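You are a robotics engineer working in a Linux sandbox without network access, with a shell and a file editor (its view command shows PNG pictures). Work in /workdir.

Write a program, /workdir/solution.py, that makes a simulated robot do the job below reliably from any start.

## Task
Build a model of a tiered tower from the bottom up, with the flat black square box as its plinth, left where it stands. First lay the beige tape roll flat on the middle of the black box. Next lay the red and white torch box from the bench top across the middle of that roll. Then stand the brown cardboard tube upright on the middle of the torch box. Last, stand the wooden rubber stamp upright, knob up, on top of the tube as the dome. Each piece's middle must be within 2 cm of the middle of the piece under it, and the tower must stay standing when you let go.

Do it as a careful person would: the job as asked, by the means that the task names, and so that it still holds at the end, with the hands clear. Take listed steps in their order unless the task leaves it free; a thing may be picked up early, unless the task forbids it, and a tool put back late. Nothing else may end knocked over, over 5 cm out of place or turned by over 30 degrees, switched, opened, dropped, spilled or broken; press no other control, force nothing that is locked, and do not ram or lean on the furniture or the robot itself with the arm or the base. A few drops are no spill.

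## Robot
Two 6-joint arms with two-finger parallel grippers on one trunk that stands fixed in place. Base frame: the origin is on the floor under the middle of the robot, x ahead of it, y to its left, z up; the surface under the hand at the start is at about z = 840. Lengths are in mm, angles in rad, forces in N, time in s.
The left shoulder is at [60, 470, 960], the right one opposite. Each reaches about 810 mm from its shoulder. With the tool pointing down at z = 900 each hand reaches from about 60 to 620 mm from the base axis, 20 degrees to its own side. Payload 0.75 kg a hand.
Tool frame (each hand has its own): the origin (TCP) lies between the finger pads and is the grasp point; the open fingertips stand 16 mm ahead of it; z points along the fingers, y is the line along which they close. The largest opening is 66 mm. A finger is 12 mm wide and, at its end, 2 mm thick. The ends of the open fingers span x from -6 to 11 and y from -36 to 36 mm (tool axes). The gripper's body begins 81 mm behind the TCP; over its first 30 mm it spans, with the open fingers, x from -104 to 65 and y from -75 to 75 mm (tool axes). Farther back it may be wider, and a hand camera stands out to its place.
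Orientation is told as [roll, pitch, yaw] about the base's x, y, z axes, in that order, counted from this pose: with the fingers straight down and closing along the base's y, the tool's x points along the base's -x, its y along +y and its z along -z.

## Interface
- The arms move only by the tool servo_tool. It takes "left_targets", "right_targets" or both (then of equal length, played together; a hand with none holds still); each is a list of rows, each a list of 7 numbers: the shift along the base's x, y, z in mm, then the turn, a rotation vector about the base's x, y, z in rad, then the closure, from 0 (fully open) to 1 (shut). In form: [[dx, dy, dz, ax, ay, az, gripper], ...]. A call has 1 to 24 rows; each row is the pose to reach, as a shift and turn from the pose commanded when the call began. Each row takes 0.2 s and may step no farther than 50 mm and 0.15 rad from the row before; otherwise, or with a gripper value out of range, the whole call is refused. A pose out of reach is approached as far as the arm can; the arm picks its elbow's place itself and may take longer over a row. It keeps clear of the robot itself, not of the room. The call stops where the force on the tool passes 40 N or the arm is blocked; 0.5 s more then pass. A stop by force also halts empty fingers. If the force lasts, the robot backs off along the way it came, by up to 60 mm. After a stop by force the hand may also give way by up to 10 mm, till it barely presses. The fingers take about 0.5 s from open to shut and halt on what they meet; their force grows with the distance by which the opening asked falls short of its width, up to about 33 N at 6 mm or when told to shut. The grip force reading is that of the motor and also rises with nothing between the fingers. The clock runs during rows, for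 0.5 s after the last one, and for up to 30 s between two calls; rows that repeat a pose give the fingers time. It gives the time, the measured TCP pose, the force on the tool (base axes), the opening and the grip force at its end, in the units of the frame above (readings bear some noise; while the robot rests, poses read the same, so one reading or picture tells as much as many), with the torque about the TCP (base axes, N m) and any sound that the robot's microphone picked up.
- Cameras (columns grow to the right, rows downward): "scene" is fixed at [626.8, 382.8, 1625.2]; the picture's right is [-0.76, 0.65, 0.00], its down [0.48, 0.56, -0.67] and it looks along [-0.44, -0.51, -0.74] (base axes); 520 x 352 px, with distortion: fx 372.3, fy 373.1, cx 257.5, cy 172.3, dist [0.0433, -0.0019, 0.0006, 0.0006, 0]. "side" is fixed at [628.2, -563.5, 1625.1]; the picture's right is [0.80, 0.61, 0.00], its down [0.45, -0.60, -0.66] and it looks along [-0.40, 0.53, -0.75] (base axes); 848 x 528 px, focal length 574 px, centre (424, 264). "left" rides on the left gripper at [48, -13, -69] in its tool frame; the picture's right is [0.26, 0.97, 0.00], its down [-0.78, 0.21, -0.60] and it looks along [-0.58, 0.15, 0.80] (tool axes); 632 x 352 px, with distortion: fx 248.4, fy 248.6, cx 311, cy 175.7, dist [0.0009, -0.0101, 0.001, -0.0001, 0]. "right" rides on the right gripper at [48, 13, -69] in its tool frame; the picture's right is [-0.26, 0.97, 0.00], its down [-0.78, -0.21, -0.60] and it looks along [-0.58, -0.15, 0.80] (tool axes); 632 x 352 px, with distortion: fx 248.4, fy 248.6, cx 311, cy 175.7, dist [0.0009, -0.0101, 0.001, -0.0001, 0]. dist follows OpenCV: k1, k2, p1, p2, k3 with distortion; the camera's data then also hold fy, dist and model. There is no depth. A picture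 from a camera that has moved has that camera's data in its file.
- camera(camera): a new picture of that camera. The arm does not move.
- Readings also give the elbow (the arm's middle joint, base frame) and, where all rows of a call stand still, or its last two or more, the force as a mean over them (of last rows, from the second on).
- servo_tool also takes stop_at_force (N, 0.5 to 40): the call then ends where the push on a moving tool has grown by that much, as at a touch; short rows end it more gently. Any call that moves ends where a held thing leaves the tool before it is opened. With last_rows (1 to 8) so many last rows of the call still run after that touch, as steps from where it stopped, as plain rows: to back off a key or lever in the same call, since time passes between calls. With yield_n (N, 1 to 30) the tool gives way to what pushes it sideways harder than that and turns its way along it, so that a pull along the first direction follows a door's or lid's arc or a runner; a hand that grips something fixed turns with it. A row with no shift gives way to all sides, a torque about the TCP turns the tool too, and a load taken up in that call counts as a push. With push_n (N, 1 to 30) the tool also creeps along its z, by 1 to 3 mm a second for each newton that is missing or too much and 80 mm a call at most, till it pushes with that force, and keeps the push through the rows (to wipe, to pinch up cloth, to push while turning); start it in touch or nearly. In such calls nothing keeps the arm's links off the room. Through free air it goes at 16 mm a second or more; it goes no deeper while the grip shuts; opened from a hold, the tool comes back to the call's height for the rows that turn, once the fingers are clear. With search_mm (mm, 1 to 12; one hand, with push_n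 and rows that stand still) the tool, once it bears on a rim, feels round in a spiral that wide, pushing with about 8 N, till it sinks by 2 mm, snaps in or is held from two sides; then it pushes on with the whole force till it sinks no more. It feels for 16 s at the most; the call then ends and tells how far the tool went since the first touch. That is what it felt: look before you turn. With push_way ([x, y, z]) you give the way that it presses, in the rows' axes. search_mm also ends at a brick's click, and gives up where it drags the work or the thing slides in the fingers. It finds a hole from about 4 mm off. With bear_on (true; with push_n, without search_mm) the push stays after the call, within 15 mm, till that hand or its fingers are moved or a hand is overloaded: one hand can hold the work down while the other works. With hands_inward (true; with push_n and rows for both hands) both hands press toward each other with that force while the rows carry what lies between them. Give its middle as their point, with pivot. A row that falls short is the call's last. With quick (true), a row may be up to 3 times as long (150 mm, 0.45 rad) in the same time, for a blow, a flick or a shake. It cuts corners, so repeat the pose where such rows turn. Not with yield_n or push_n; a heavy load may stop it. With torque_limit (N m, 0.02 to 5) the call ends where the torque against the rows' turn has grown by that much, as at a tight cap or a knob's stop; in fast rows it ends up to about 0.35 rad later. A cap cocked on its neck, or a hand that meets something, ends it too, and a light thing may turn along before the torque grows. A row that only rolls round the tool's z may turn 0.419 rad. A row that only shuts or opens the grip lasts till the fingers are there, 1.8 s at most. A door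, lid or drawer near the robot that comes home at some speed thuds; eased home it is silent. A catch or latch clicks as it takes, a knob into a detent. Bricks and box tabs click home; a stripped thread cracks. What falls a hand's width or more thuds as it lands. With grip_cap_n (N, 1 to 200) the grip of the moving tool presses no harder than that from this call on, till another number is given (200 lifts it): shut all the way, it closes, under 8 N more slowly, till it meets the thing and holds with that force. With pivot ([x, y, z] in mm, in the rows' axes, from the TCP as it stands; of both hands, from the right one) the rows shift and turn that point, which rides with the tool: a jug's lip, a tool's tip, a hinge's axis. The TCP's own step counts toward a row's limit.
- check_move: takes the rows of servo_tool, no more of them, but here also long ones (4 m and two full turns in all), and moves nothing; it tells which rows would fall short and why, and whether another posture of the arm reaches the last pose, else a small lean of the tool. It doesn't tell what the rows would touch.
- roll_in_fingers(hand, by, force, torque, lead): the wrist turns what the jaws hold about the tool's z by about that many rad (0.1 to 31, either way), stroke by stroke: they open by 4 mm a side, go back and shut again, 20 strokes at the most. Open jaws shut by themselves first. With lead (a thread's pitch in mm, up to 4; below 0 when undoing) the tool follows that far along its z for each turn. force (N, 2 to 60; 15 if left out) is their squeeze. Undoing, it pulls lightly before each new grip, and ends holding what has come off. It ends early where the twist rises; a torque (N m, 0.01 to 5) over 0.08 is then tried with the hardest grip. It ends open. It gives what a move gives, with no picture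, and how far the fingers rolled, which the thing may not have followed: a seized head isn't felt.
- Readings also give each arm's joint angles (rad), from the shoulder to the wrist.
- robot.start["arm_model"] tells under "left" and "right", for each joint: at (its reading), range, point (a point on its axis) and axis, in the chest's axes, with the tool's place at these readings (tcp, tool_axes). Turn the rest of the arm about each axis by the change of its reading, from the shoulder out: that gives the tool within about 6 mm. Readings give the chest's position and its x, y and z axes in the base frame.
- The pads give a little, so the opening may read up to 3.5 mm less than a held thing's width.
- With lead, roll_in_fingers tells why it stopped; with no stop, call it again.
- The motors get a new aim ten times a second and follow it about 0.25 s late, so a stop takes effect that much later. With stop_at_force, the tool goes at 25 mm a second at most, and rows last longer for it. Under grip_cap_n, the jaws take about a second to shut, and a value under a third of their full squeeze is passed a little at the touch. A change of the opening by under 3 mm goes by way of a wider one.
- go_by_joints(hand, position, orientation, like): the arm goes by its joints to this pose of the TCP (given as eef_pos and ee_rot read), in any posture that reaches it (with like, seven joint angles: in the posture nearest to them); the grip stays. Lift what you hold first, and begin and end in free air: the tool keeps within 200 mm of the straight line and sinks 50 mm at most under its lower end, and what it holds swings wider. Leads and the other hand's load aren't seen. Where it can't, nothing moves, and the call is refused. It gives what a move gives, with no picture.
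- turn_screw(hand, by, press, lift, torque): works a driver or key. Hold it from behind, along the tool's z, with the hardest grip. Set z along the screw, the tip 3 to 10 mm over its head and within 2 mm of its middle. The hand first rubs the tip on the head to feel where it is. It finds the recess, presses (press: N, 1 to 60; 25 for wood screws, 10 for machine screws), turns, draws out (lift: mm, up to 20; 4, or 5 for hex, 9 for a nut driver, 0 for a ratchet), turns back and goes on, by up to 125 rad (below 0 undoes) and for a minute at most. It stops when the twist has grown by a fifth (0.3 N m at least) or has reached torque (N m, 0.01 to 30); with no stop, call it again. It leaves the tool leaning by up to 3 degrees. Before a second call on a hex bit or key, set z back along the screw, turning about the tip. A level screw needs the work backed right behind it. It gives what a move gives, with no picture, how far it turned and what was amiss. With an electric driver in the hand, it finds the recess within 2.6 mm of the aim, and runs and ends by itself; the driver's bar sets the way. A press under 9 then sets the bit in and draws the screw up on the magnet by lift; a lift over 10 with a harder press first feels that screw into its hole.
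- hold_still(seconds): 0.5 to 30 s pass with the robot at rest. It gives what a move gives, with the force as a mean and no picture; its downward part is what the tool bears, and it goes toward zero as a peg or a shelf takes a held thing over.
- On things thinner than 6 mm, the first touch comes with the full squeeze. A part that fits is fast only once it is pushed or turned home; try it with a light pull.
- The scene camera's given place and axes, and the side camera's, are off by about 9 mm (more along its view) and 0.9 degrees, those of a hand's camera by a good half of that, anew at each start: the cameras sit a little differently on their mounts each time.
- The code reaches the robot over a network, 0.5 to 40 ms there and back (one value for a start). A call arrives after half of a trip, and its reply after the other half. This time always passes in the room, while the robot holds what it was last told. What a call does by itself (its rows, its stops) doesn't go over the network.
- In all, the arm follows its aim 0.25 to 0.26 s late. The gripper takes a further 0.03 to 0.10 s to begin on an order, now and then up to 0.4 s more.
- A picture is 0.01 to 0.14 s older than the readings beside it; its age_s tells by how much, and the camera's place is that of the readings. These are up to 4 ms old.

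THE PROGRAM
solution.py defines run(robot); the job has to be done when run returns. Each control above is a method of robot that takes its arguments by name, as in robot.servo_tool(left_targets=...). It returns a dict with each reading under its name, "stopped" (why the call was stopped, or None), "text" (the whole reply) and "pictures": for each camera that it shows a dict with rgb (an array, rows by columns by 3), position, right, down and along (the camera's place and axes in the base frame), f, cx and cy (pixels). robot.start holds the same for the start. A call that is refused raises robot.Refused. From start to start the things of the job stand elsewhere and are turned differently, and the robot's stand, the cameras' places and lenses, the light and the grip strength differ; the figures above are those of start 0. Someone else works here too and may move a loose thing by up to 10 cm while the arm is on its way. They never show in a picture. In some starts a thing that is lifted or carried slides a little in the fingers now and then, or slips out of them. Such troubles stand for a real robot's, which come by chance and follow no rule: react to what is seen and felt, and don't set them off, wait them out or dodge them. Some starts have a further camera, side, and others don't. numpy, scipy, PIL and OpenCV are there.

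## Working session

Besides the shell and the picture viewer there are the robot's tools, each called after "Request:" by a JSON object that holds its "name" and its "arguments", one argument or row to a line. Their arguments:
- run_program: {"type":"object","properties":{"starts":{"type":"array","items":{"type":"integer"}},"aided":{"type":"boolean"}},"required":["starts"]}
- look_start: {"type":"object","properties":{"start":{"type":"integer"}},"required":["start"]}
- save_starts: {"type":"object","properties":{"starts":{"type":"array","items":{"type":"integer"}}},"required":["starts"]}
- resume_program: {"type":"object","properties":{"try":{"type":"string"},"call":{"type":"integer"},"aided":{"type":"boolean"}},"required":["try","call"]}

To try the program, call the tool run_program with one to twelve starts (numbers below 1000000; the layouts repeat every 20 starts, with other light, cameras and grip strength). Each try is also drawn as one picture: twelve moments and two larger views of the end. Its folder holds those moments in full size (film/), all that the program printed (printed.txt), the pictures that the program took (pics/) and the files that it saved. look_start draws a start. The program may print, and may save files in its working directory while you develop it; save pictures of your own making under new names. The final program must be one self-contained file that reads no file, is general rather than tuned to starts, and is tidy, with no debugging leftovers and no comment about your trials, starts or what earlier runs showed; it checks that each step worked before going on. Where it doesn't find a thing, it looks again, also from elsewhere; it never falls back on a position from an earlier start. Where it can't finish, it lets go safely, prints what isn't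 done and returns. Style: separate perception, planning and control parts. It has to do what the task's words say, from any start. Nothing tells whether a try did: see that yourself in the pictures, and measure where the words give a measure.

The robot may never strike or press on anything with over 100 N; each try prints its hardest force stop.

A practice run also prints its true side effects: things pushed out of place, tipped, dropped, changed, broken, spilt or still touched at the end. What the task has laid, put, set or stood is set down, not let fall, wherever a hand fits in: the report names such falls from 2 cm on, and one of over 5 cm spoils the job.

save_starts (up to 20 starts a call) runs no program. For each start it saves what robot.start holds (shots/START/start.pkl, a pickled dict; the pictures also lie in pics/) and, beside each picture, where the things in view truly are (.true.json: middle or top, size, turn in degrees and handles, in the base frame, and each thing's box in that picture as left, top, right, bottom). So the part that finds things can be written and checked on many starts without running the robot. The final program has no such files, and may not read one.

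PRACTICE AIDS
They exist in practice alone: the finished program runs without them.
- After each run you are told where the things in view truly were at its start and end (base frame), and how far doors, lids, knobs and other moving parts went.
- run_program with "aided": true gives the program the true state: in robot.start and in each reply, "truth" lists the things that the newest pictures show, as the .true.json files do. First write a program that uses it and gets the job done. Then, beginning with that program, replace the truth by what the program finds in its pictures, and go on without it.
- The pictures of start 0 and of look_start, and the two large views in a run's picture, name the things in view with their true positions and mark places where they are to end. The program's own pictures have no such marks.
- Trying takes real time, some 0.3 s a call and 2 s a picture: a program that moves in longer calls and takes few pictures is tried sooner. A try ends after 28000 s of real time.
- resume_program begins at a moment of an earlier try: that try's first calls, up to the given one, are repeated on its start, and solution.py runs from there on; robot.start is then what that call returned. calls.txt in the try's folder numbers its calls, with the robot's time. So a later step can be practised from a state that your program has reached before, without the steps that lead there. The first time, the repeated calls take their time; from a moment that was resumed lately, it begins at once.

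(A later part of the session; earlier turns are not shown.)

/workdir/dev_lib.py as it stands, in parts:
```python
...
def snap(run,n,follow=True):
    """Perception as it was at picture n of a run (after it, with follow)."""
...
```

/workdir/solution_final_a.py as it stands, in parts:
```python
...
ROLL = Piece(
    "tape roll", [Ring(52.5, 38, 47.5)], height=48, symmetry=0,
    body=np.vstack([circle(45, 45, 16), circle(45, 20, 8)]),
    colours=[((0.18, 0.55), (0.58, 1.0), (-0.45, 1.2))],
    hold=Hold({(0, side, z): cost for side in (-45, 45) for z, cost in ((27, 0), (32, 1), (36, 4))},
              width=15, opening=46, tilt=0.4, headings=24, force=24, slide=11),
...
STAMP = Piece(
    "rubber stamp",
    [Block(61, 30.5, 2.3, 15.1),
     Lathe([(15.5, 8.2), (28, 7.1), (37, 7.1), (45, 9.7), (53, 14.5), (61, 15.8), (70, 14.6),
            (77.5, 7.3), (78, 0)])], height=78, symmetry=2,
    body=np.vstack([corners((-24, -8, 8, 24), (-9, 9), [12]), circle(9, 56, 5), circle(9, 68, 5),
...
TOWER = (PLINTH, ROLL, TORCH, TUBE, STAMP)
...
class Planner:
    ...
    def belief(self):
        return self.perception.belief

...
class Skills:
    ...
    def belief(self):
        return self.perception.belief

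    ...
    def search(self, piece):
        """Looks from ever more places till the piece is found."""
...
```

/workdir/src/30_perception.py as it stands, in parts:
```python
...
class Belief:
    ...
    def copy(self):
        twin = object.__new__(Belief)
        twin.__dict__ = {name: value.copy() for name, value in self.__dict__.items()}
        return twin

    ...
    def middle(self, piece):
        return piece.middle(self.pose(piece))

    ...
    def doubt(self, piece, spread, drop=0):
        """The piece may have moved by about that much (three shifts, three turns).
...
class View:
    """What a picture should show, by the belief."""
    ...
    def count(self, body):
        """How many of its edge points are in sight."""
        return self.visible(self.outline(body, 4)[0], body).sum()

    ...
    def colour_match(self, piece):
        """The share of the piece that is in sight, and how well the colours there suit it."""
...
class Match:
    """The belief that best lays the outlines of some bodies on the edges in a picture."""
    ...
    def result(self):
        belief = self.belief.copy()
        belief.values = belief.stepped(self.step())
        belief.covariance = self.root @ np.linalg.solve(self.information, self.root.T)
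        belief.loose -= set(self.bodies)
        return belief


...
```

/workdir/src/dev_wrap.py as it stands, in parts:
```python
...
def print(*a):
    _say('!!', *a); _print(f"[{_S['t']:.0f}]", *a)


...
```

```bash
cd /workdir && cat src/30_perception.py
```

```text
# ======================================================================================
# Perception
# ======================================================================================

class Picture:
    """One picture with its lens, its edges and its colours."""
    DIRECTIONS = 12
    SPREADS = (5, 2.5, 1)      # px that an edge is smeared over, from coarse to fine
    NEAREST = 20               # mm of depth from which things show
    FAINT = 2.5                # Lab units a pixel at which an edge counts half

    def __init__(self, camera, data):
        self.camera = camera
        self.focal = np.array([data["f"], data.get("fy", data["f"])])
        self.centre = np.array([data["cx"], data["cy"]])
        self.distortion = data.get("dist", np.zeros(5))
        self.pose = frame_of_axes([data["right"], data["down"], data["along"]], data["position"])
        self.rgb = np.asarray(data["rgb"], np.float32)
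        self.size = np.array(self.rgb.shape[1::-1])
        self.lab = cv2.GaussianBlur(cv2.cvtColor(self.rgb / 255, cv2.COLOR_RGB2Lab), (0, 0), 0.7)
        self.bench_colour = None
        self._maps, self._likeness = None, {}

    def project(self, pose, points):
        """Pixels and depths of points, for the camera at that pose."""
        local = (points - pose[:3, 3]) @ pose[:3, :3]
        depth = local[..., 2]
        x, y = (np.clip(local[..., i] / np.maximum(depth, 5), -1.8, 1.8) for i in (0, 1))
        k1, k2, p1, p2, k3 = self.distortion
        r = x * x + y * y
        radial = 1 + r * (k1 + r * (k2 + r * k3))
        bent = np.stack([x * radial + 2 * p1 * x * y + p2 * (r + 2 * x * x),
                         y * radial + 2 * p2 * x * y + p1 * (r + 2 * y * y)], -1)
        return bent * self.focal + self.centre, depth

    def shows(self, pixels, depth):
        return (depth > self.NEAREST) & (pixels > 3).all(-1) & (pixels < self.size - 4).all(-1)

    def index(self, pixels):
        """Rows and columns of the nearest pixels."""
        whole = np.clip(np.rint(pixels).astype(int), 0, self.size - 1)
        return whole[..., 1], whole[..., 0]

    def edge_evidence(self, level, pixels, normals):
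        """From 0 to 1: whether there is an edge with that normal near each pixel."""
        if self._maps is None:
            self._maps = self._edge_maps()
        angle = np.arctan2(normals[..., 1], normals[..., 0])
        direction = np.rint(angle * self.DIRECTIONS / np.pi).astype(int) % self.DIRECTIONS
        return self._maps[level][(direction, *self.index(pixels))] / 255

    def _edge_maps(self):
        dx, dy = cv2.Sobel(self.lab, -1, 1, 0) / 8, cv2.Sobel(self.lab, -1, 0, 1) / 8
        xx, xy, yy = (cv2.transform(p, np.ones((1, 3))) for p in (dx * dx, dx * dy, dy * dy))
        maps = [[] for _ in self.SPREADS]
        for angle in np.arange(self.DIRECTIONS) * np.pi / self.DIRECTIONS:
            c, s = float(np.cos(angle)), float(np.sin(angle))
            across = np.maximum(c * c * xx + 2 * c * s * xy + s * s * yy, 0)
            along = np.maximum(xx + yy - across, 0)
            sharp = (255 * self._worth(np.sqrt(across), np.sqrt(along))).astype(np.uint8)
            for level, spread in zip(maps, self.SPREADS):
                disc = cv2.getStructuringElement(cv2.MORPH_ELLIPSE, (int(spread) * 2 + 1,) * 2)
                wide = cv2.dilate(sharp, disc) if spread > 1 else sharp
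                level.append(cv2.GaussianBlur(wide, (0, 0), 0.6 * spread))
        return np.array(maps)

    def _worth(self, across, along):
        power = np.maximum(across - 1.2 * along, 0) ** 2
        return power / (power + self.FAINT ** 2)

    def nearest_edges(self, pixels, normals, spread):
        """How far along each normal the likeliest edge lies, and the trust in it (0 to 1)."""
        reach = np.ceil(3 * spread.max()) + 1
        offsets = np.arange(-reach, reach + 0.1, 0.5)

        def profile(aside):
            start = pixels + aside * normals[:, ::-1] * [-1, 1]
            at = (start[:, None] + offsets[:, None] * normals[:, None]).astype(np.float32)
            return cv2.remap(self.lab, at[..., 0], at[..., 1], cv2.INTER_LINEAR,
                             borderMode=cv2.BORDER_REPLICATE)

        left, middle, right = profile(-1), profile(0), profile(1)
        colours = (left + 2 * middle + right) / 4
        slope = cv2.GaussianBlur(norm(colours[:, 2:] - colours[:, :-2], axis=2), (3, 1), 0.8)
        before, here, after = slope[:, :-2], slope[:, 1:-1], slope[:, 2:]
        peak = (here > before) & (here >= after)
        curve = np.minimum(before - 2 * here + after, -1e-6)
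        places = offsets[2:-2] + 0.25 * peak * (before - after) / curve
        worth = peak * self._worth(here, 0.7 * norm(right - left, axis=2)[:, 2:-2] / 2)
        worth *= np.exp(-0.5 * (places / spread[:, None]) ** 2)
        best = np.arange(len(pixels)), worth.argmax(1)
        return places[best], worth[best] / (worth[best] + 0.15)

    def wood_colour(self):
        """The typical colour of the orange bench top, or None if too little of it shows."""
        red, green, blue = cv2.blur(self.rgb, (5, 5)).reshape(-1, 3).T
        wood = (red > 50) & (blue < 0.3 * red) & (green > 0.35 * red) & (green < 0.8 * red)
        return np.median(self.rgb.reshape(-1, 3)[wood], axis=0) if wood.mean() > 0.03 else None

    def likeness(self, piece):
        """From 0 to 1: how well each pixel's colour, told from the bench's, suits the piece."""
        if piece not in self._likeness:
            red, green, blue = cv2.split(cv2.GaussianBlur(self.rgb, (0, 0), 0.8) + 2)
            bench_red, bench_green, _ = self.bench_colour + 2
            features = (np.log(green / red * bench_red / bench_green),
                        blue / np.sqrt(red * green), np.log(green / bench_green))
            self._likeness[piece] = np.max([np.prod([
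                np.clip(np.minimum(value - low, high - value) / soft + 0.7, 0, 1)
                for value, (low, high), soft in zip(features, ranges, (0.12, 0.12, 0.4))], axis=0)
                for ranges in piece.colours], axis=0)
        return self._likeness[piece]


class Belief:
    """A Gaussian belief about the arms' errors, the cameras' places and the pieces' poses."""
    JOINT_ERROR = np.radians([1.0, 1.0, 1.0, 3.0, 2.5, 1.2])
    JOINT_SAG = np.radians([0.0, 0.1, 0.1, 0.5, 0.8, 0.0])      # for 100 mm of lever
    JOINT_WOBBLE = np.radians([0.12, 0.15, 0.15, 0.3, 0.3, 0.3])
    WOBBLE_TRAVEL = 0.5         # rad of motion over which the wobble becomes a new one

    def __init__(self, arms, readings, pictures):
        self.arms, self.readings = arms, readings
        self.values, self.slots, self.priors = {}, {}, {}
        self.covariance = np.zeros((0, 0))
        self.known = set()      # pieces whose pose is believed
        self.loose = set()      # of these, the ones that may be a good way off it
        self.holder = {}        # the hand that holds a piece; its pose is then in that tool frame
        for hand in HANDS:
            self._add(("offset", hand), np.zeros(6), self.JOINT_ERROR)
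            self._add(("sag", hand), np.zeros(6), self.JOINT_SAG)
            self._add(("wobble", hand), np.zeros(6), self.JOINT_WOBBLE)
            self._add(("base", hand), np.zeros(3), [3.0] * 3)
            self._add(("tip", hand), np.zeros(3), [2.0, 2.0, 3.5])
        for name, picture in pictures.items():
            if name in HANDS:
                mount = inv(arms[name].pose(readings[name].joints)) @ picture.pose
                self._add(("camera", name), mount, [4.5] * 3 + [0.008] * 3)
            else:
                self._add(("camera", name), picture.pose, [11.0] * 3 + [0.014] * 3)
        for piece in TOWER:
            self._add(piece, np.eye(4), np.zeros(6))

    def _add(self, key, value, spread):
        start = len(self.covariance)
        self.values[key], self.slots[key] = value, slice(start, start + len(spread))
        self.covariance = np.pad(self.covariance, (0, len(spread)))
        self.priors[key] = np.diag(np.square(spread))
        self.covariance[self.slots[key], self.slots[key]] = self.priors[key]

    def copy(self):
        twin = object.__new__(Belief)
        twin.__dict__ = {name: value.copy() for name, value in self.__dict__.items()}
        return twin

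    def stepped(self, step):
        """The values after a step through the space of all unknowns."""
        values = dict(self.values)
        for key, slot in self.slots.items():
            if step[slot].any():
                old = values[key]
                values[key] = nudged(old, step[slot]) if old.ndim == 2 else old + step[slot]
        return values

    # ---- poses that follow from the belief

    def joint_error(self, hand, joints, values=None):
        values = values or self.values
        tool, axes, points = self.arms[hand].chain(joints)
        arm = apply(tool, [0, 0, -100]) - points
        lever = (axes[:, 1] * arm[:, 0] - axes[:, 0] * arm[:, 1]) / 100
        return values["offset", hand] + values["wobble", hand] + values["sag", hand] * lever

    def tool(self, hand, values=None, joints=None):
        """Where the fingers truly are, now or at other joint readings."""
        values = values or self.values
        joints = self.readings[hand].joints if joints is None else joints
        flange = self.arms[hand].pose(joints + self.joint_error(hand, joints, values))
        return shifted(flange, values["base", hand]) @ frame(position=values["tip", hand])

    def joints_for(self, hand, pose):
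        """The joint readings at which the fingers truly have that pose, or None."""
        flange = shifted(pose @ frame(position=-self.values["tip", hand]),
                         -self.values["base", hand])
        joints = self.arms[hand].joints(flange)
        return None if joints is None else joints - self.joint_error(hand, joints)

    def camera(self, name, values=None):
        values = values or self.values
        own = values["camera", name]
        return self.tool(name, values) @ own if name in HANDS else own

    def pose(self, body, values=None):
        """The pose of a piece or of a hand."""
        values = values or self.values
        if body in HANDS:
            return self.tool(body, values)
        if body in self.holder:
            return self.tool(self.holder[body], values) @ values[body]
        return values[body]

    def middle(self, piece):
        return piece.middle(self.pose(piece))

    def pieces(self):
        return [piece for piece in TOWER if piece in self.known]

    def load(self, hand):
        return next((piece for piece, holder in self.holder.items() if holder == hand), None)

    def stands_on(self, piece, support, within):
        """Whether the piece stands free and upright on the support, that near to its middle."""
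        if not {piece, support} <= self.known - set(self.holder):
            return False
        offset = self.middle(piece) - self.middle(support)
        return (norm(offset[:2]) <= within and lean_of(self.pose(piece)) < 0.12
                and abs(offset[2] - (piece.height + support.height) / 2) < 7)

    def _derivative(self, pose_of, keys):
        """How a pose shifts and turns with each unknown."""
        pose, size = pose_of(self.values), len(self.covariance)
        columns = np.zeros((6, size))
        for key in keys:
            for i in range(size)[self.slots[key]]:
                moved = pose_of(self.stepped(1e-3 * (np.arange(size) == i)))
                columns[:, i] = step_between(pose, moved) / 1e-3
        return columns

    def _arm_keys(self, hand):
        return [(kind, hand) for kind in ("offset", "sag", "wobble", "base", "tip") if hand]

    def motion(self, body, camera):
        """How a body moves against a camera with each unknown: a twist about the origin."""
        hand = body if body in HANDS else self.holder.get(body)
        body_keys = self._arm_keys(hand) + ([] if body in HANDS else [body])
        camera_keys = self._arm_keys(camera if camera in HANDS else None) + [("camera", camera)]
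        total = 0
        for sign, keys, pose_of in ((1, body_keys, lambda v: self.pose(body, v)),
                                    (-1, camera_keys, lambda v: self.camera(camera, v))):
            if hand == camera:
                keys = [key for key in keys if key not in self._arm_keys(hand)]
            twist = self._derivative(pose_of, keys)
            twist[:3] += np.cross(pose_of(self.values)[:3, 3], twist[3:].T).T
            total = total + sign * twist
        return total

    # ---- what happens between pictures

    def read(self, readings):
        for hand in HANDS:
            travel = norm(readings[hand].joints - self.readings[hand].joints)
            kept, slot = np.exp(-travel / self.WOBBLE_TRAVEL), self.slots["wobble", hand]
            self.values["wobble", hand] = self.values["wobble", hand] * kept
            self.covariance[slot] *= kept
            self.covariance[:, slot] *= kept
            self.covariance[slot, slot] += np.diag(self.JOINT_WOBBLE ** 2 * (1 - kept ** 2))
        self.readings = readings

    def doubt(self, piece, spread, drop=0):
        """The piece may have moved by about that much (three shifts, three turns).

        A held piece first slides down by drop. It moves along the tool's axes and turns about
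        the fingertips.
        """
        motion = np.diag(np.array(spread, float))
        if piece in self.holder:
            down = -self.tool(self.holder[piece])[2, :3]
            self.values[piece] = shifted(self.values[piece], drop * down)
            motion[:3] += np.cross(motion[3:].T, self.values[piece][:3, 3]).T
        self.covariance[self.slots[piece], self.slots[piece]] += motion @ motion.T
        self.loose.add(piece)

    def distrust(self, camera):
        """Opens again what has been learnt about a camera and the arm that it rides on."""
        for key in self._arm_keys(camera if camera in HANDS else None) + [("camera", camera)]:
            self.covariance[self.slots[key], self.slots[key]] += self.priors[key]

    def put(self, piece, pose, spread):
        """Believes the piece to be free and near that pose, whatever was believed before."""
        self.forget(piece)
        self.known.add(piece)
        self.values[piece] = pose
        self.doubt(piece, spread)

    def forget(self, piece):
        self.known.discard(piece)
        self.loose.discard(piece)
        self.holder.pop(piece, None)
        self.covariance[self.slots[piece]] = 0
        self.covariance[:, self.slots[piece]] = 0

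    def hand_over(self, piece, hand):
        """From now on the piece moves with that hand, or, with None, stays where it is."""
        def anew(values):
            pose = self.pose(piece, values)
            return inv(self.tool(hand, values)) @ pose if hand else pose

        change = np.eye(len(self.covariance))
        keys = self._arm_keys(hand or self.holder[piece]) + [piece]
        change[self.slots[piece]] = self._derivative(anew, keys)
< truncated lines 300-421 >
...if sizes[0] > 5 else 400, len(sizes)))
        draws[0] = 0
        for level, scatter in ((0, 3), (0, 3), (1, 2), (1, 1.5), (1, 1.2), (2, 0.8), (2, 0.5)):
            moved = pixels + (draws @ motion.T).reshape(len(draws), -1, 2)
            found = self.picture.edge_evidence(level, moved, normals).sum(1)
            costs = 0.15 * (draws ** 2).sum(1) - 3 * found / len(pixels) ** 0.5
            best = draws[np.argsort(costs)[:25]]
            widths = 1 / np.sqrt(3 * (sizes / scatter) ** 2 + 8)
            draws = np.vstack([best, np.repeat(best, 20, 0)
                               + widths * random.normal(size=(500, len(sizes)))])
        return best[0] @ modes

    def _refine(self, spread):
        """One Gauss-Newton step toward the edges within about spread px."""
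        numbers, pixels, normals, depth, motion = self._edges(self.guess, 4)
        if len(pixels) < 8:
            return
        millimetre = self.picture.focal[0] / depth
        offsets, trust = self.picture.nearest_edges(
            pixels, normals, np.hypot(spread, np.minimum(0.35 * millimetre, 1.5)))
        weights = trust / (1.5 ** 2 + (1.2 * millimetre) ** 2)
        slopes = np.einsum("pi,pij->pj", normals, motion)
        self.information = slopes.T @ (slopes * weights[:, None]) + np.eye(len(self.guess))
        self.guess = self.guess + np.linalg.solve(
            self.information, slopes.T @ (weights * offsets) - self.guess)
        for number, body in enumerate(self.bodies):
            own = numbers == number
            self.count[body] = own.sum()
            self.support[body] = (trust[own] > 0.5).sum() / max(own.sum(), self.FEWEST_POINTS)

    def step(self):
        return self.root @ self.guess

    def surprise(self):
        return self.guess @ self.guess

    def result(self):
        belief = self.belief.copy()
        belief.values = belief.stepped(self.step())
        belief.covariance = self.root @ np.linalg.solve(self.information, self.root.T)
        belief.loose -= set(self.bodies)
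        return belief


class Perception:
    """Keeps the belief true to the pictures, and finds pieces whose place is unknown."""
    # Shares of an outline that have to be found in a picture
    WEAK, FAIR, FIRM = 0.6, 0.72, 0.85
    HIDDEN = 0.5            # the least that a second picture counts for: clutter may be in the way
    PLAIN_SIGHT = 35        # edge points
    # How far a piece may be off: three shifts and three turns
    SPOTTED = (12, 12, 0.5, 0.004, 0.004, 0.15)
    TUMBLED = (12, 12, 4, 0.08, 0.08, 0.15)
    # What may have become of a free and of a held piece: the odds against, a drop, and a spread
    SHOVED = ((0, 0, np.zeros(6)), (0.07, 0, (7, 7, 0.5, 0.01, 0.01, 0.12)),
              (0.14, 0, (30, 30, 0.5, 0.004, 0.004, 0.2)))
    SLID = ((0, 0, np.zeros(6)),
            *[(0.07, drop, (4, 1, 4, 0.03, 0.08, 0.03)) for drop in (0, 12, 24, 36, 48)],
            (0.14, 10, (10, 2, 10, 0.08, 0.25, 0.08)))
    BENCH_AREA = ((200, 800), (-640, 640))
    NEARBY = 140

    def __init__(self, arms, readings, pictures):
        self.belief = Belief(arms, readings, pictures)
        self.bench_colours = {}
        self.disturbed = False      # pieces may have toppled, or lie on one another
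        self.suspect = set()        # pieces whose believed pose wants a close look
        self.homes = {}             # the spot of the bench where each piece first stood
        self.last_places = {}       # of pieces that were lost
        self.refuted = {piece: [] for piece in TOWER}      # where each was sought in vain

    def survey(self, pictures):
        """Takes in the first pictures one by one, while all pieces stand upright on the bench."""
        for count, picture in enumerate(pictures):
            self.absorb([picture], earlier=pictures[:count])
        self.disturbed = True

    def absorb(self, pictures, earlier=()):
        """Takes in pictures of one moment. Gives the pieces that a hand's camera has confirmed."""
        witnesses, missed = {piece: set() for piece in TOWER}, set()
        for picture in pictures:
            confirmed, unconfirmed = self._follow(picture)
            missed.update(unconfirmed)
            for piece in confirmed:
                witnesses[piece].add(picture.camera)
        for piece in TOWER:
            if piece not in self.belief.known:
                witnesses[piece] = self._find(piece, pictures, earlier)
                self.suspect.add(piece)
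            elif piece in missed and not witnesses[piece]:
                self.suspect.add(piece)
                if piece not in self.belief.holder:
                    near = self.belief.middle(piece)
                    witnesses[piece] = self._find(piece, pictures, earlier, near)
        confirmed = {piece for piece in TOWER if witnesses[piece] & set(HANDS)}
        for support, piece in reversed(list(itertools.pairwise(TOWER))):
            if piece in confirmed and self.belief.stands_on(piece, support, within=20):
                confirmed.add(support)
        self.suspect -= confirmed
        for piece in confirmed - {PLINTH}:
            self.homes.setdefault(piece, np.r_[self.belief.middle(piece)[:2], BENCH_Z])
        return confirmed

    def lose(self, piece, refuted=False):
        """The piece has left the hand or, if refuted, is not where it was believed to be."""
        place = self.last_places[piece] = self.belief.middle(piece)
        self.refuted[piece] = self.refuted[piece] + [place] if refuted else []
        if refuted:
            self.homes.pop(piece, None)
        self.belief.forget(piece)

    # ---- following known pieces

    def _follow(self, picture):
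        """Gives the pieces that the picture confirms, and those that it should but doesn't show."""
        if self.bench_colours.get(picture.camera) is None:
            self.bench_colours[picture.camera] = picture.wood_colour()
        picture.bench_colour = self.bench_colours[picture.camera]
        if picture.camera in HANDS and not self.belief.load(picture.camera):
            self._match_together(self.belief, picture, [picture.camera])
        view = View(self.belief, picture)
        counts = {piece: view.count(piece) for piece in self.belief.pieces()}
        in_sight = [piece for piece in counts if counts[piece] >= Match.FEWEST_POINTS]
        steady = [piece for piece in in_sight if piece not in self.belief.loose]
        confirmed = self._match_together(self.belief, picture, steady)
        if not confirmed and len(steady) >= 2:
            wary = self.belief.copy()
            wary.distrust(picture.camera)
            confirmed = self._match_together(wary, picture, steady, fewest=2)
        confirmed += [piece for piece in in_sight
                      if piece not in confirmed and self._track(picture, piece)]
        return confirmed, [piece for piece in in_sight
                           if piece not in confirmed and counts[piece] >= self.PLAIN_SIGHT]

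    def _match_together(self, belief, picture, bodies, fewest=1):
        """Matches the bodies at once, leaving out those whose outline isn't clearly there."""
        while len(bodies) >= fewest:
            match = Match(belief, picture, bodies)
            worst = min(bodies, key=match.support.get)
            if match.support[worst] >= self.FIRM:
                self.belief = match.result()
                return bodies
            bodies = [body for body in bodies if body != worst]
        return []

    def _track(self, picture, piece):
        """Matches one piece, which may have stayed, or have moved a little or a good way."""
        best, best_score = None, 0.0
        for odds, drop, spread in self.SLID if piece in self.belief.holder else self.SHOVED:
            trial = self.belief.copy()
            trial.doubt(piece, spread, drop)
            match = Match(trial, picture, [piece])
            support, trial = match.support[piece], match.result()
            colour = View(trial, picture).colour_match(piece)[1]
            score = support + 0.3 * colour - odds
            enough = (support >= self.FAIR and match.count[piece] >= self.PLAIN_SIGHT if odds
                      else support >= self.WEAK)
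            if enough and colour > 0.3 and score > best_score:
                best, best_score = trial, score
            if best_score >= self.FIRM + 0.25:
                break
        if best is not None:
            self.belief = best
        return best is not None

    # ---- finding pieces

    def _find(self, piece, pictures, earlier, near=None):
        """Searches for the piece, maybe only near a place. Gives the cameras that show it."""
        best, best_score, best_witnesses = self.belief, 0.85, set()
        for picture in pictures:
            others = [other for other in [*pictures, *earlier] if other is not picture]
            for pose in self._candidates(picture, piece, near):
                score, trial = self._fit(picture, piece, pose)
                witnesses = {picture.camera}
                for other in others if score else ():
                    if View(trial, other).count(piece) >= Match.FEWEST_POINTS:
                        match = Match(trial, other, [piece])
                        score += max(match.support[piece], self.HIDDEN) - self.FAIR
                        if match.support[piece] >= self.FAIR:
                            trial = match.result()
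                            witnesses.add(other.camera)
                if score > best_score:
                    best, best_score, best_witnesses = trial, score, witnesses
        self.belief = best
        return best_witnesses

    def _fit(self, picture, piece, pose):
        """How well the picture shows the piece near that pose (0 if not), and the belief then."""
        trial = self.belief.copy()
        spread = np.array(self.TUMBLED if self.disturbed else self.SPOTTED)
        trial.put(piece, pose, spread)
        match = Match(trial, picture, [piece])
        if match.support[piece] < self.WEAK:
            return 0.0, trial
        trial.put(piece, pose, spread * [10, 10, 1, 1, 1, 4])
        match = Match(trial, picture, [piece], match.step())
        trial = match.result()
        share, colour = View(trial, picture).colour_match(piece)
        if (match.support[piece] < self.FAIR or match.count[piece] < 30 or colour < 0.45
                or share < 0.5 or not self._may_be(trial, piece, picture)):
            return 0.0, trial
        return match.support[piece] + 0.4 * colour - 0.01 * match.surprise(), trial

    def _may_be(self, belief, piece, picture):
        """It has room there, and no closer look than this has shown that place empty."""
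        if picture.camera not in HANDS and any(norm(belief.middle(piece) - place) < 20
                                               for place in self.refuted[piece]):
            return False
        inside = apply(belief.pose(piece), piece.body)
        return all(other.distance(belief.pose(other), inside).min() > -3
                   for other in belief.pieces() if other is not piece and other not in self.suspect)

    def _spots(self, piece, near):
        """A grid of points on the surfaces where the piece may rest."""
        spacing = 10 if piece is PLINTH else 5
        spots = corners(*[np.arange(*span, spacing) for span in self.BENCH_AREA], [BENCH_Z])
        if near is not None:
            spots = spots[norm(spots[:, :2] - near[:2], axis=1) < self.NEARBY]
        for lower in TOWER[:TOWER.index(piece)] if self.disturbed else ():
            if lower in self.belief.known and lower not in self.belief.holder:
                pose = self.belief.pose(lower)
                level = np.c_[spots[:, :2], np.full(len(spots), lower.middle(pose)[2])]
                spots[lower.hull.distance(apply(inv(pose), level)) < 0, 2] = lower.top(pose)[2]
        return spots

    def _candidates(self, picture, piece, near):
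        """The few poses where the picture has the piece's colours and roughly its outline."""
        def colour_at(pose, spots):
            pixels, depth = picture.project(view.camera, spots[:, None] + apply(pose, piece.body))
            shown = picture.shows(pixels, depth)
            return ((picture.likeness(piece)[picture.index(pixels)] * shown).sum(1)
                    / np.maximum(shown.sum(1), 0.7 * len(piece.body)))

        if picture.bench_colour is None:
            return []
        belief = self.belief.copy()
        belief.forget(piece)
        view, spots = View(belief, picture), self._spots(piece, near)
        headings = np.arange(0, 2 * np.pi, np.pi / 12)
        rests = [(np.eye(4), headings[:len(headings) // piece.symmetry] if piece.symmetry else [0])]
        rests += [(rest, headings) for rest in piece.toppled if self.disturbed]
        found = []
        for rest, turns in rests:
            tinted = spots[colour_at(rest, spots) > 0.12]
            tinted = tinted[view.visible(tinted + UP * min(piece.height / 2, 30), piece)]
            for heading in turns:
                pose = frame(turn(UP * heading)) @ rest
                colour = colour_at(pose, tinted)
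                hopeful, colour = tinted[colour > 0.4], colour[colour > 0.4]
                tiles = np.floor(hopeful / 90) @ [1, 100, 10000]
                for tile in np.unique(tiles):
                    group = hopeful[tiles == tile]
                    scores = (self._outline_scores(view, piece, pose, group)
                              + 0.3 * colour[tiles == tile])
                    found.append((scores.max(), shifted(pose, group[scores.argmax()])))
        return self._distinct(piece, [pose for _, pose in sorted(found, key=lambda hit: -hit[0])])

    @staticmethod
    def _distinct(piece, poses, most=4):
        """The first few poses that differ from each other in place or in lean."""
        chosen = []
        for pose in poses:
            if len(chosen) < most and all(
                    norm(piece.middle(pose) - piece.middle(other)) > 18
                    or abs(pose[:3, 2] @ other[:3, 2]) < 0.7 for other in chosen):
                chosen.append(pose)
        return chosen

    @staticmethod
    def _outline_scores(view, piece, pose, spots):
        """How much of the piece's outline the picture has, with the piece at each of the spots."""
        middle = spots.mean(0)
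        placed = shifted(pose, middle)
        points, tangents = view.outline(piece, 7, placed)
        eye, local = apply(inv(placed), view.eye), apply(inv(placed), points)
        seen = ~np.any([solid.hides(eye, local, -0.8) for solid in piece.solids], axis=0)
        outlines = points[seen] + (spots - middle)[:, None]
        pixels, normals, depth = view.normals(outlines, tangents[seen])
        shown = view.picture.shows(pixels, depth)
        evidence = sum(view.picture.edge_evidence(level, pixels, normals) for level in (0, 1)) / 2
        return (evidence * shown).sum(1) / np.maximum(shown.sum(1), 0.7 * seen.sum() + 1)
```

```bash
cd /workdir && cat dev_lib.py dev_sub.py build.sh src/dev_wrap.py
```

```text
import glob,pickle,json,time,sys
for _f in sorted(glob.glob('/workdir/src/[1-6]*.py')): exec(compile(open(_f).read(),_f,'exec'))
from dev_view import mont,pics
np.set_printoptions(precision=2,suppress=True,linewidth=200)
TN={'flat dark box':PLINTH,'beige tape roll':ROLL,'torch box':TORCH,'empty label core':TUBE,'rubber stamp':STAMP}
def setup(st):
    chest=frame_of_axes(st['chest axes'],st['chest position'])
    arms={h:Kinematics(st['arm_model'][h],chest) for h in HANDS}
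    P={c:Picture(c,d) for c,d in st['pictures'].items()}
    return arms,P,Perception(arms,{h:Reading.of(st,h,arms[h]) for h in HANDS},P)
def overlay(belief,pic,sc=1,hands=False):
    im=cv2.resize(pic.rgb[:,:,::-1].astype(np.uint8),None,fx=sc,fy=sc,interpolation=cv2.INTER_CUBIC);v=View(belief,pic)
    for b in belief.pieces()+([pic.camera] if pic.camera in HANDS else []):
        X,t=v.outline(b,4);s=v.visible(X,b)
        if not s.any():continue
        u,n,d=v.normals(X[s],t[s]);w=pic.nearest_edges(u,n,np.hypot(.8,np.minimum(.35*pic.focal[0]/d,1.5)))[1]
        for q,ww in zip(u,w):
            x,y=np.rint((q+.5)*sc-.5).astype(int);im[max(y-1,0):y+1,max(x-1,0):x+1]=(0,255,0) if ww>.5 else (0,0,255)
    if hands:
        g=np.mgrid[4:pic.size[0]-4:4,4:pic.size[1]-4:4].reshape(2,-1).T;X=apply(v.camera,np.c_[(g-pic.centre)/pic.focal,np.ones(len(g))]*1500)
        v.screens=[s for s in v.screens if s[0] in HANDS]
        for x,y in g[~v.visible(X,None)]: im[int(y*sc),int(x*sc)]=(255,255,0)
    return im
def shot_truth(s):
    tr={}
    for f in glob.glob(f'/workdir/shots/{s}/pics/*.true.json'):
        for t in json.load(open(f))['things']:
            if t['name'] in TN: tr[TN[t['name']]]=t
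    return tr

def snap(run,n,follow=True):
    """Perception as it was at picture n of a run (after it, with follow)."""
    f=glob.glob(f'/workdir/runs/{run}/st_{n:03d}_*.pkl')[0]
    s,cam,rgb,focal,centre,dist,pose,bc,truth=pickle.load(open(f,'rb'))
    st=pickle.load(open(f'/workdir/runs/{run}/log.pkl','rb'))[0][2]
    chest=frame_of_axes(st['chest axes'],st['chest position'])
    arms={h:Kinematics(st['arm_model'][h],chest) for h in HANDS}
    mk=lambda c:Picture(c,dict(f=focal[0],fy=focal[1],cx=centre[0],cy=centre[1],dist=dist,right=pose[:3,0],down=pose[:3,1],along=pose[:3,2],position=pose[:3,3],rgb=rgb))
    pic=mk(cam);cams=[k[1] for k in s['values'] if isinstance(k,tuple) and k[0]=='camera']
    per=Perception(arms,{h:Reading(*r) for h,r in s['readings'].items()},{c:pic for c in cams})
    P={p.name:p for p in TOWER};b=per.belief
    b.values={P.get(k,k):v for k,v in s['values'].items()};b.covariance=s['cov'];b.known={P[k] for k in s['known']};b.loose={P[k] for k in s['loose']};b.holder={P[k]:h for k,h in s['holder'].items()}
    per.bench_colours=dict(bc)
    if follow: per._follow(pic)
    return per,pic,{TN[t['name']]:t for t in truth or [] if t['name'] in TN}

def start_of(run):
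    st=dict(pickle.load(open(f'/workdir/runs/{run}/log.pkl','rb'))[0][2]);st['pictures']={}
    for f in sorted(glob.glob(f'/workdir/runs/{run}/st_00[1-4]_*.pkl')):
        s,cam,rgb,focal,centre,dist,pose,bc,truth=pickle.load(open(f,'rb'))
        st['pictures'].setdefault(cam,dict(f=focal[0],fy=focal[1],cx=centre[0],cy=centre[1],dist=dist,right=pose[:3,0],down=pose[:3,1],along=pose[:3,2],position=pose[:3,3],rgb=rgb))
    return st
def sub(f,a,b):
    f={'G':'src/10_geometry.py','M':'src/20_models.py','C':'src/30_perception.py','P':'src/40_planning.py','K':'src/50_control.py','J':'src/60_job.py','W':'src/dev_wrap.py'}[f]
    f='/workdir/'+f
    s=open(f).read(); assert s.count(a)==1,(f,a,s.count(a)); open(f,'w').write(s.replace(a,b))
#!/bin/sh
cd /workdir
cat src/[1-6]0_*.py > solution.py
[ "$1" = dev -o "$1" = fault ] && cat src/dev_wrap.py >> solution.py
[ "$1" = fault ] && cat src/dev_fault.py >> solution.py
python -m py_compile solution.py && wc -l solution.py


# ---------------------------------------------------------------- development logging
import pickle, time, traceback
np.set_printoptions(precision=1, suppress=True, linewidth=200)
_TN = {'flat dark box': PLINTH, 'beige tape roll': ROLL, 'torch box': TORCH, 'empty label core': TUBE, 'rubber stamp': STAMP}
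_S = dict(t=0, truth=None, n=0, log=[], calls=0)


class _Spy:
    def __init__(s, robot):
        s.r, s.start, s.Refused = robot, robot.start, robot.Refused
        _S['log'].append(('start', None, {k: v for k, v in robot.start.items() if k != 'pictures'}))

    def __getattr__(s, name):
        def call(**kw):
            r = getattr(s.r, name)(**kw)
            _S['calls'] += 1
            _S['t'] = r.get('t', _S['t'])
            if r.get('truth'): _S['truth'] = r['truth']
            _S['log'].append((name, kw, {k: v for k, v in r.items() if k != 'pictures'}))
            _S['last'] = r if 't' in r else _S.get('last')
            return r
        return call


_LOG = open('log.txt', 'w')
_print = print


def _say(*a): _print(f"[{_S['t']:6.1f} #{_S['calls']}]", *a, file=_LOG, flush=True)


def print(*a):
    _say('!!', *a); _print(f"[{_S['t']:.0f}]", *a)


def _overlay(belief, pic, name):
    im = np.ascontiguousarray(pic.rgb[:, :, ::-1].astype(np.uint8)); v = View(belief, pic)
    for b in belief.pieces() + ([pic.camera] if pic.camera in HANDS else []):
        X, t = v.outline(b, 4); s = v.visible(X, b)
        if not s.any(): continue
        u, n, d = v.normals(X[s], t[s]); w = pic.nearest_edges(u, n, np.hypot(.8, np.minimum(.35 * pic.focal[0] / d, 1.5)))[1]
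        for q, ww in zip(u, w):
            x, y = np.rint(q).astype(int); im[max(y - 1, 0):y + 1, max(x - 1, 0):x + 1] = (0, 255, 0) if ww > .5 else (0, 0, 255)
    cv2.putText(im, name, (5, 20), 0, .6, (0, 255, 255), 2)
    cv2.imwrite(f'ov_{name}.jpg', im, [cv2.IMWRITE_JPEG_QUALITY, 92])


def _wrap(cls, name, after=None, before=None):
    f = getattr(cls, name)
    def g(self, *a, **k):
        b = before(self, *a, **k) if before else None
        r = f(self, *a, **k)
        if after: after(self, r, b, *a, **k)
        return r
    setattr(cls, name, g)


def _absorbed(per, r, before, pic):
    b = per.belief; _S['n'] += 1; name = f"{_S['n']:03d}_{pic.camera}"
    confirmed, missed = r
    pickle.dump((before, pic.camera, pic.rgb.astype(np.uint8), pic.focal, pic.centre, pic.distortion, pic.pose, per.bench_colours, _S['truth']), open(f'st_{name}.pkl', 'wb'))
    _overlay(b, pic, name)
    tr = {_TN[t['name']]: t for t in _S['truth'] or [] if t['name'] in _TN}
    err = {p: p.middle(b.pose(p)) - tr[p]['centre'] for p in b.pieces() if p in tr}
    ref = err.get(PLINTH, 0)
    text = ' '.join(f"{p.name[:4]}{e - (0 if p is PLINTH else ref)}" for p, e in err.items() if p in b.holder or p in b.loose or p in missed or norm(e - ref) > 4)
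    for p in b.holder:
        text += f" lean {np.degrees(lean_of(b.pose(p))):.1f}" + (f"/{tr[p]['tilt']}" if p in tr else '') + f" inhand{b.values[p][:3, 3]}"
    _say(name, 'ok:' + ','.join(p.name[:4] for p in TOWER if p in confirmed), 'MISSED:' * bool(missed) + ','.join(p.name[:4] for p in missed), text)


def _snapshot(per, pic):
    b = per.belief; nm = lambda k: k.name if isinstance(k, Piece) else k
    return dict(values={nm(k): v for k, v in b.values.items()}, cov=b.covariance.copy(), known=[p.name for p in b.known], loose=[p.name for p in b.loose],
                holder={p.name: h for p, h in b.holder.items()}, readings={h: (r.joints, r.opening) for h, r in b.readings.items()})


def _moved(c, r, b, hand, postures, pace):
    arm = c.perception.belief.arms[hand]; q = c.reading(hand).joints
    e = step_between(arm.pose(postures[-1]), arm.pose(q)); d = step_between(arm.pose(b), arm.pose(postures[-1]))
    _say(f"  move {hand} by {d[:3]} err {e[:3]} {np.degrees(norm(e[3:])):.1f}deg dq {((postures[-1] - b) * 1000).round()} eq {((q - postures[-1]) * 1000).round()} F {_S['last'][hand + '_contact_force']} op {c.reading(hand).opening}")


def _planned(pl, r, b, piece, place):
    if r is None: return _say('no plan', piece.name)
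    tool = pl.belief.pose(piece) @ r.grip
    _say(f"PLAN {piece.name} {r.hand} tilt {np.degrees(np.arccos(-r.grip[2, 2])):.0f} head {np.degrees(heading_of(tool)):.0f} -> {np.degrees(heading_of(r.release)):.0f} flip {r.upside_down}",
         pl.belief.joints_for(r.hand, tool), pl.belief.joints_for(r.hand, r.release), f"cpu {time.process_time() - b:.1f}")


_wrap(Perception, '_follow', _absorbed, _snapshot)
_wrap(Perception, '_find', lambda per, r, b, piece, pics, *a, **k: _say('FIND', piece.name, [p.camera for p in pics], r, per.belief.pose(piece)[:3, 3] if r else '', f"lean {np.degrees(lean_of(per.belief.pose(piece))):.0f}" if r else ''))
_wrap(Control, 'move', _moved, lambda c, hand, *a: c.reading(hand).joints)
_wrap(Control, 'fingers', lambda c, r, b, hand, *o, **k: _say('  fingers', hand, np.round(o), '->', c.reading(hand).opening, (_S.get('last') or {}).get(hand + '_grasp_force')))
_wrap(Planner, 'transfer', _planned, lambda *a: time.process_time())
for _n in ('make_safe', 'inspect', 'search', 'take', 'stand', '_put_back', '_let_go'):
    _wrap(Skills, _n, None, lambda sk, *a, _n=_n: _say('==', _n, getattr(getattr(a[0], 'piece', a[0]), 'name', '') if a else ''))
_run = run


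def run(robot):
    try:
        _run(_Spy(robot))
    except Exception:
        print(traceback.format_exc())
    _say('END cpu', time.process_time())
    pickle.dump(_S['log'], open('log.pkl', 'wb'))
```

```bash
cd /workdir && export OMP_NUM_THREADS=1 && sed -n 300,422p src/30_perception.py && cat > dev_tmp.py <<'E'
from dev_lib import *
for run,n,piece in (('014_start326',53,STAMP),('014_start326',54,STAMP),('014_start326',62,STAMP),('014_start326',70,STAMP),('014_start326',71,STAMP),('014_start331',13,ROLL),('014_start331',14,ROLL),('014_start331',15,STAMP)):
    per,pic,tr=snap(run,n,False)
    pic.bench_colour=per.bench_colours[pic.camera]
    print(run,n,pic.camera,'loose',[p.name for p in per.belief.loose],'bench',pic.bench_colour)
    for odds,drop,spread in (per.SLID if piece in per.belief.holder else per.SHOVED):
        trial=per.belief.copy();trial.doubt(piece,spread,drop);m=Match(trial,pic,[piece]);t=m.result()
        print('   ',odds,drop,round(m.support[piece],2),m.count[piece],np.round(View(t,pic).colour_match(piece),2),t.middle(piece)-per.belief.middle(piece))
E
python dev_tmp.py
```

```text
        self.covariance = change @ self.covariance @ change.T
        self.values[piece] = anew(self.values)
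        if hand:
            self.holder[piece] = hand
        else:
            del self.holder[piece]


class View:
    """What a picture should show, by the belief."""

    def __init__(self, belief, picture, values=None):
        self.belief, self.picture = belief, picture
        self.camera = belief.camera(picture.camera, values)
        self.eye = self.camera[:3, 3]
        self.poses = {body: belief.pose(body, values) for body in [*belief.pieces(), *HANDS]}
        self.screens = [(piece, solid, inv(self.poses[piece]), -0.2)
                        for piece in belief.pieces() for solid in piece.solids]
        for hand, reading in belief.readings.items():
            own = hand == picture.camera
            for part, place in hand_parts(reading.opening)[:4 if own else None]:
                self.screens.append((hand, part, inv(self.poses[hand] @ place), 1.2 if own else 3))
            for link in [] if own else belief.arms[hand].links(reading.joints):
                self.screens.append((hand, LINK, inv(link), 3))

    def visible(self, points, body, inside=False):
        """Which points on (or inside) a body nothing hides."""
        seen = self.picture.shows(*self.picture.project(self.camera, points))
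        for owner, solid, into, margin in self.screens:
            if owner == body and (inside or body in HANDS) or not seen.any():
                continue
            seen[seen] = ~solid.hides(apply(into, self.eye), apply(into, points[seen]),
                                      -0.8 if owner == body else margin)
        return seen

    def outline(self, body, gap, pose=None):
        """Points about gap px apart on the edges of a piece or of the fingers, with tangents."""
        pose = self.poses[body] if pose is None else pose
        eye = apply(inv(pose), self.eye)
        if body in HANDS:
            half = np.array([0, self.belief.readings[body].opening / 2, 0])
            edges = [along_line((start + half) * [1, side, 1], (end + half) * [1, side, 1], 2)
                     for start, end in np.array(FINGER_EDGES) for side in (-1, 1)]
        else:
            spacing = gap * max(70, norm(eye - UP * body.height / 2)) / self.picture.focal[0]
            edges = [solid.outline(eye, spacing) for solid in body.solids]
        points, tangents = stacked(edges)
        return apply(pose, points), tangents @ pose[:3, :3].T

    def count(self, body):
        """How many of its edge points are in sight."""
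        return self.visible(self.outline(body, 4)[0], body).sum()

    def normals(self, points, tangents):
        """The pixels of edge points, the edges' normals there and the depths."""
        pixels, depth = self.picture.project(self.camera, points)
        along = unit(self.picture.project(self.camera, points + 0.05 * tangents)[0] - pixels)
        return pixels, along[..., ::-1] * [-1, 1], depth

    def edges(self, bodies, motions, gap):
        """All visible edge points: body number, pixel, normal, depth, motion with the unknowns."""
        rows = []
        for number, body in enumerate(bodies):
            points, tangents = self.outline(body, gap)
            seen = self.visible(points, body)
            points, tangents = points[seen], tangents[seen]
            pixels, normals, depth = self.normals(points, tangents)
            shift = np.stack([self.picture.project(self.camera, points + 0.01 * axis)[0] - pixels
                              for axis in np.eye(3)], -1) / 0.01
            twist = np.concatenate([shift, np.cross(points[:, None], shift)], -1)
            rows.append((np.full(len(points), number), pixels, normals, depth,
                         twist @ motions[number]))
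        return [np.concatenate(column) for column in zip(*rows)]

    def colour_match(self, piece):
        """The share of the piece that is in sight, and how well the colours there suit it."""
        points = apply(self.poses[piece], piece.body)
        seen = self.visible(points, piece, inside=True)
        if seen.sum() < 3 or self.picture.bench_colour is None:
            return seen.mean(), 0.5
        pixels, _ = self.picture.project(self.camera, points[seen])
        return seen.mean(), self.picture.likeness(piece)[self.picture.index(pixels)].mean()


class Match:
    """The belief that best lays the outlines of some bodies on the edges in a picture."""
    FEWEST_POINTS = 20

    def __init__(self, belief, picture, bodies, first_step=None):
        self.belief, self.picture, self.bodies = belief, picture, bodies
        self.motions = [belief.motion(body, picture.camera) for body in bodies]
        spread, axes = np.linalg.eigh(belief.covariance)
        self.root = axes * np.sqrt(np.maximum(spread, 0))
        self.support = dict.fromkeys(bodies, 0.0)      # share of its outline found
        self.count = dict.fromkeys(bodies, 0)
        self.information = np.eye(len(self.root))
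        self.guess = (self._search() if first_step is None
                      else np.linalg.lstsq(self.root, first_step, 1e-8)[0])
        for spread in (2.2, 1.5, 1.0, 0.8, 0.8):
            self._refine(spread)

    def _edges(self, guess, gap):
        view = View(self.belief, self.picture, self.belief.stepped(self.root @ guess))
        *rest, motion = view.edges(self.bodies, self.motions, gap)
        return *rest, motion @ self.root

    def _search(self):
        """Tries many draws from the belief and breeds the best, on ever sharper edges."""
        nothing = np.zeros(len(self.root))
        _, pixels, normals, _, motion = self._edges(nothing, 6)
        if len(pixels) < 8:
            return nothing
        keep = np.unique(np.linspace(0, len(pixels) - 1, 160).astype(int))
        pixels, normals = pixels[keep], normals[keep]
        motion = motion[keep].reshape(-1, len(nothing))
        _, sizes, modes = np.linalg.svd(motion / np.sqrt(len(pixels)), full_matrices=False)
        sizes, modes = sizes[:8], modes[:8]
        if sizes[0] < 1.5:
            return nothing
        motion = motion @ modes.T
        random = np.random.default_rng(0)
        draws = random.normal(size=(2000 if sizes[0] > 5 else 400, len(sizes)))
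        draws[0] = 0
014_start326 53 right loose [] bench [139.  71.  13.]
    0 0 0.95 157 [0.95 0.44] [ 0.1  -0.03  0.02]
    0.07 0 0.96 157 [0.95 0.44] [ 0.3  -0.09  0.14]
    0.14 0 0.96 157 [0.95 0.44] [ 0.29 -0.07  0.15]
014_start326 54 right loose [] bench [139.  71.  13.]
    0 0 0.83 188 [0.95 0.28] [0.04 0.01 0.01]
    0.07 0 0.91 185 [0.9  0.25] [-1.34  0.42  0.02]
    0.14 0 0.91 185 [0.9  0.25] [-1.36  0.45  0.02]
014_start326 62 right loose [] bench [139.  71.  13.]
    0 0 0.82 187 [0.9  0.28] [-0.04  0.03 -0.  ]
    0.07 0 0.9 188 [0.9  0.25] [-1.52  0.24  0.01]
    0.14 0 0.9 188 [0.9  0.25] [-1.53  0.27  0.02]
014_start326 70 right loose [] bench [139.  71.  13.]
    0 0 0.86 189 [0.95 0.26] [-0.04  0.02 -0.01]
    0.07 0 0.87 190 [0.9  0.26] [-1.14  0.31 -0.  ]
    0.14 0 0.87 189 [0.9  0.27] [-1.11  0.31  0.  ]
014_start326 71 right loose ['rubber stamp'] bench [139.  71.  13.]
    0 0 0.88 160 [0.86 0.24] [ 0.6  -3.13 -4.02]
    0.07 0 0.9 160 [0.86 0.24] [ 0.67 -3.17 -4.16]
    0.07 12 0.84 157 [0.86 0.23] [-1.1  -2.58 -4.37]
    0.07 24 0.84 155 [0.86 0.23] [-1.02 -2.63 -4.49]
    0.07 36 0.29 69 [0.57 0.04] [  9.44   0.49 -34.12]
    0.07 48 0.22 41 [0.52 0.14] [  8.     1.47 -43.32]
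    0.14 10 0.84 157 [0.86 0.23] [-1.14 -2.57 -4.35]
014_start331 13 left loose [] bench [120.  74.  15.]
    0 0 0.01 222 [0.67 0.06] [0.39 0.02 0.03]
    0.07 0 0.16 222 [0.67 0.12] [18.23 -9.29 -0.07]
    0.14 0 0.16 133 [0.42 0.8 ] [ 41.47 -30.33   0.05]
014_start331 14 left loose [] bench [120.  74.  15.]
    0 0 0.06 200 [1.   0.38] [-0.06 -0.02 -0.  ]
    0.07 0 0.11 192 [1.   0.57] [ 12.85 -13.65   0.05]
    0.14 0 0.98 164 [1. 1.] [ 63.11 -34.66   0.03]
014_start331 15 scene loose [] bench [99. 63. 16.]
    0 0 0.61 41 [1.   0.77] [ 0.6   0.25 -0.57]
    0.07 0 0.63 41 [1.   0.75] [ 1.19  0.61 -0.07]
    0.14 0 0.66 41 [1.   0.75] [ 1.26  0.49 -0.01]
```

```bash
cd /workdir && export OMP_NUM_THREADS=1 && cat > dev_missed.py <<'E'
from dev_lib import *
import re
short={p.name[:4]:p for p in TOWER}
for f in sorted(glob.glob('runs/01[24]_start*/log.txt')):
    run=f.split('/')[1]
    for line in open(f):
        m=re.search(r'\] (\d+)_(\w+) ok:\S* MISSED:(\S+)',line)
        if not m: continue
        n=int(m[1])
        for k in m[3].split(','):
            piece=short[k]
            per,pic,tr=snap(run,n,False)
            pic.bench_colour=per.bench_colours[pic.camera]
            if piece not in per.belief.known: continue
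            rows=[]
            for odds,drop,spread in (per.SLID if piece in per.belief.holder else per.SHOVED):
                trial=per.belief.copy();trial.doubt(piece,spread,drop);mm=Match(trial,pic,[piece]);t=mm.result()
                rows.append((round(mm.support[piece],2),int(mm.count[piece]),round(float(View(t,pic).colour_match(piece)[1]),2),round(float(norm(t.middle(piece)-per.belief.middle(piece)))),odds))
            b=max(rows)
            if b[0]>=0.6: print(run,n,pic.camera,k,'held' if piece in per.belief.holder else '','first',rows[0][:4],'best',b,flush=True)
E
timeout 560 python dev_missed.py
```

```text
012_start305 4 right tape  first (np.float64(1.0), 21, 1.0, 0) best (np.float64(1.0), 21, 1.0, 1, 0.07)
012_start307 47 left blac  first (np.float64(0.65), 46, 0.5, 0) best (np.float64(0.72), 43, 0.5, 1, 0.07)
012_start307 61 right tape  first (np.float64(0.54), 37, 0.71, 0) best (np.float64(0.6), 35, 0.71, 1, 0.14)
012_start309 56 right rubb held first (np.float64(0.93), 153, 0.26, 1) best (np.float64(0.94), 154, 0.27, 1, 0.07)
012_start311 47 right blac  first (np.float64(0.59), 169, 1.0, 0) best (np.float64(0.6), 170, 1.0, 0, 0.14)
014_start326 54 right rubb  first (np.float64(0.83), 188, 0.28, 0) best (np.float64(0.91), 185, 0.25, 1, 0.14)
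014_start326 62 right rubb  first (np.float64(0.82), 187, 0.28, 0) best (np.float64(0.9), 188, 0.25, 2, 0.14)
014_start326 71 right rubb held first (np.float64(0.88), 160, 0.24, 5) best (np.float64(0.9), 160, 0.24, 5, 0.07)
014_start329 39 left blac  first (np.float64(0.58), 36, 0.5, 0) best (np.float64(0.6), 35, 0.5, 2, 0.07)
014_start330 3 right tape  first (np.float64(0.6), 12, 0.5, 2) best (np.float64(0.6), 12, 0.5, 22, 0.14)
014_start331 14 left tape  first (np.float64(0.06), 200, 0.38, 0) best (np.float64(0.98), 164, 1.0, 72, 0.14)
014_start331 15 scene rubb  first (np.float64(0.61), 41, 0.77, 1) best (np.float64(0.66), 41, 0.75, 1, 0.14)
```

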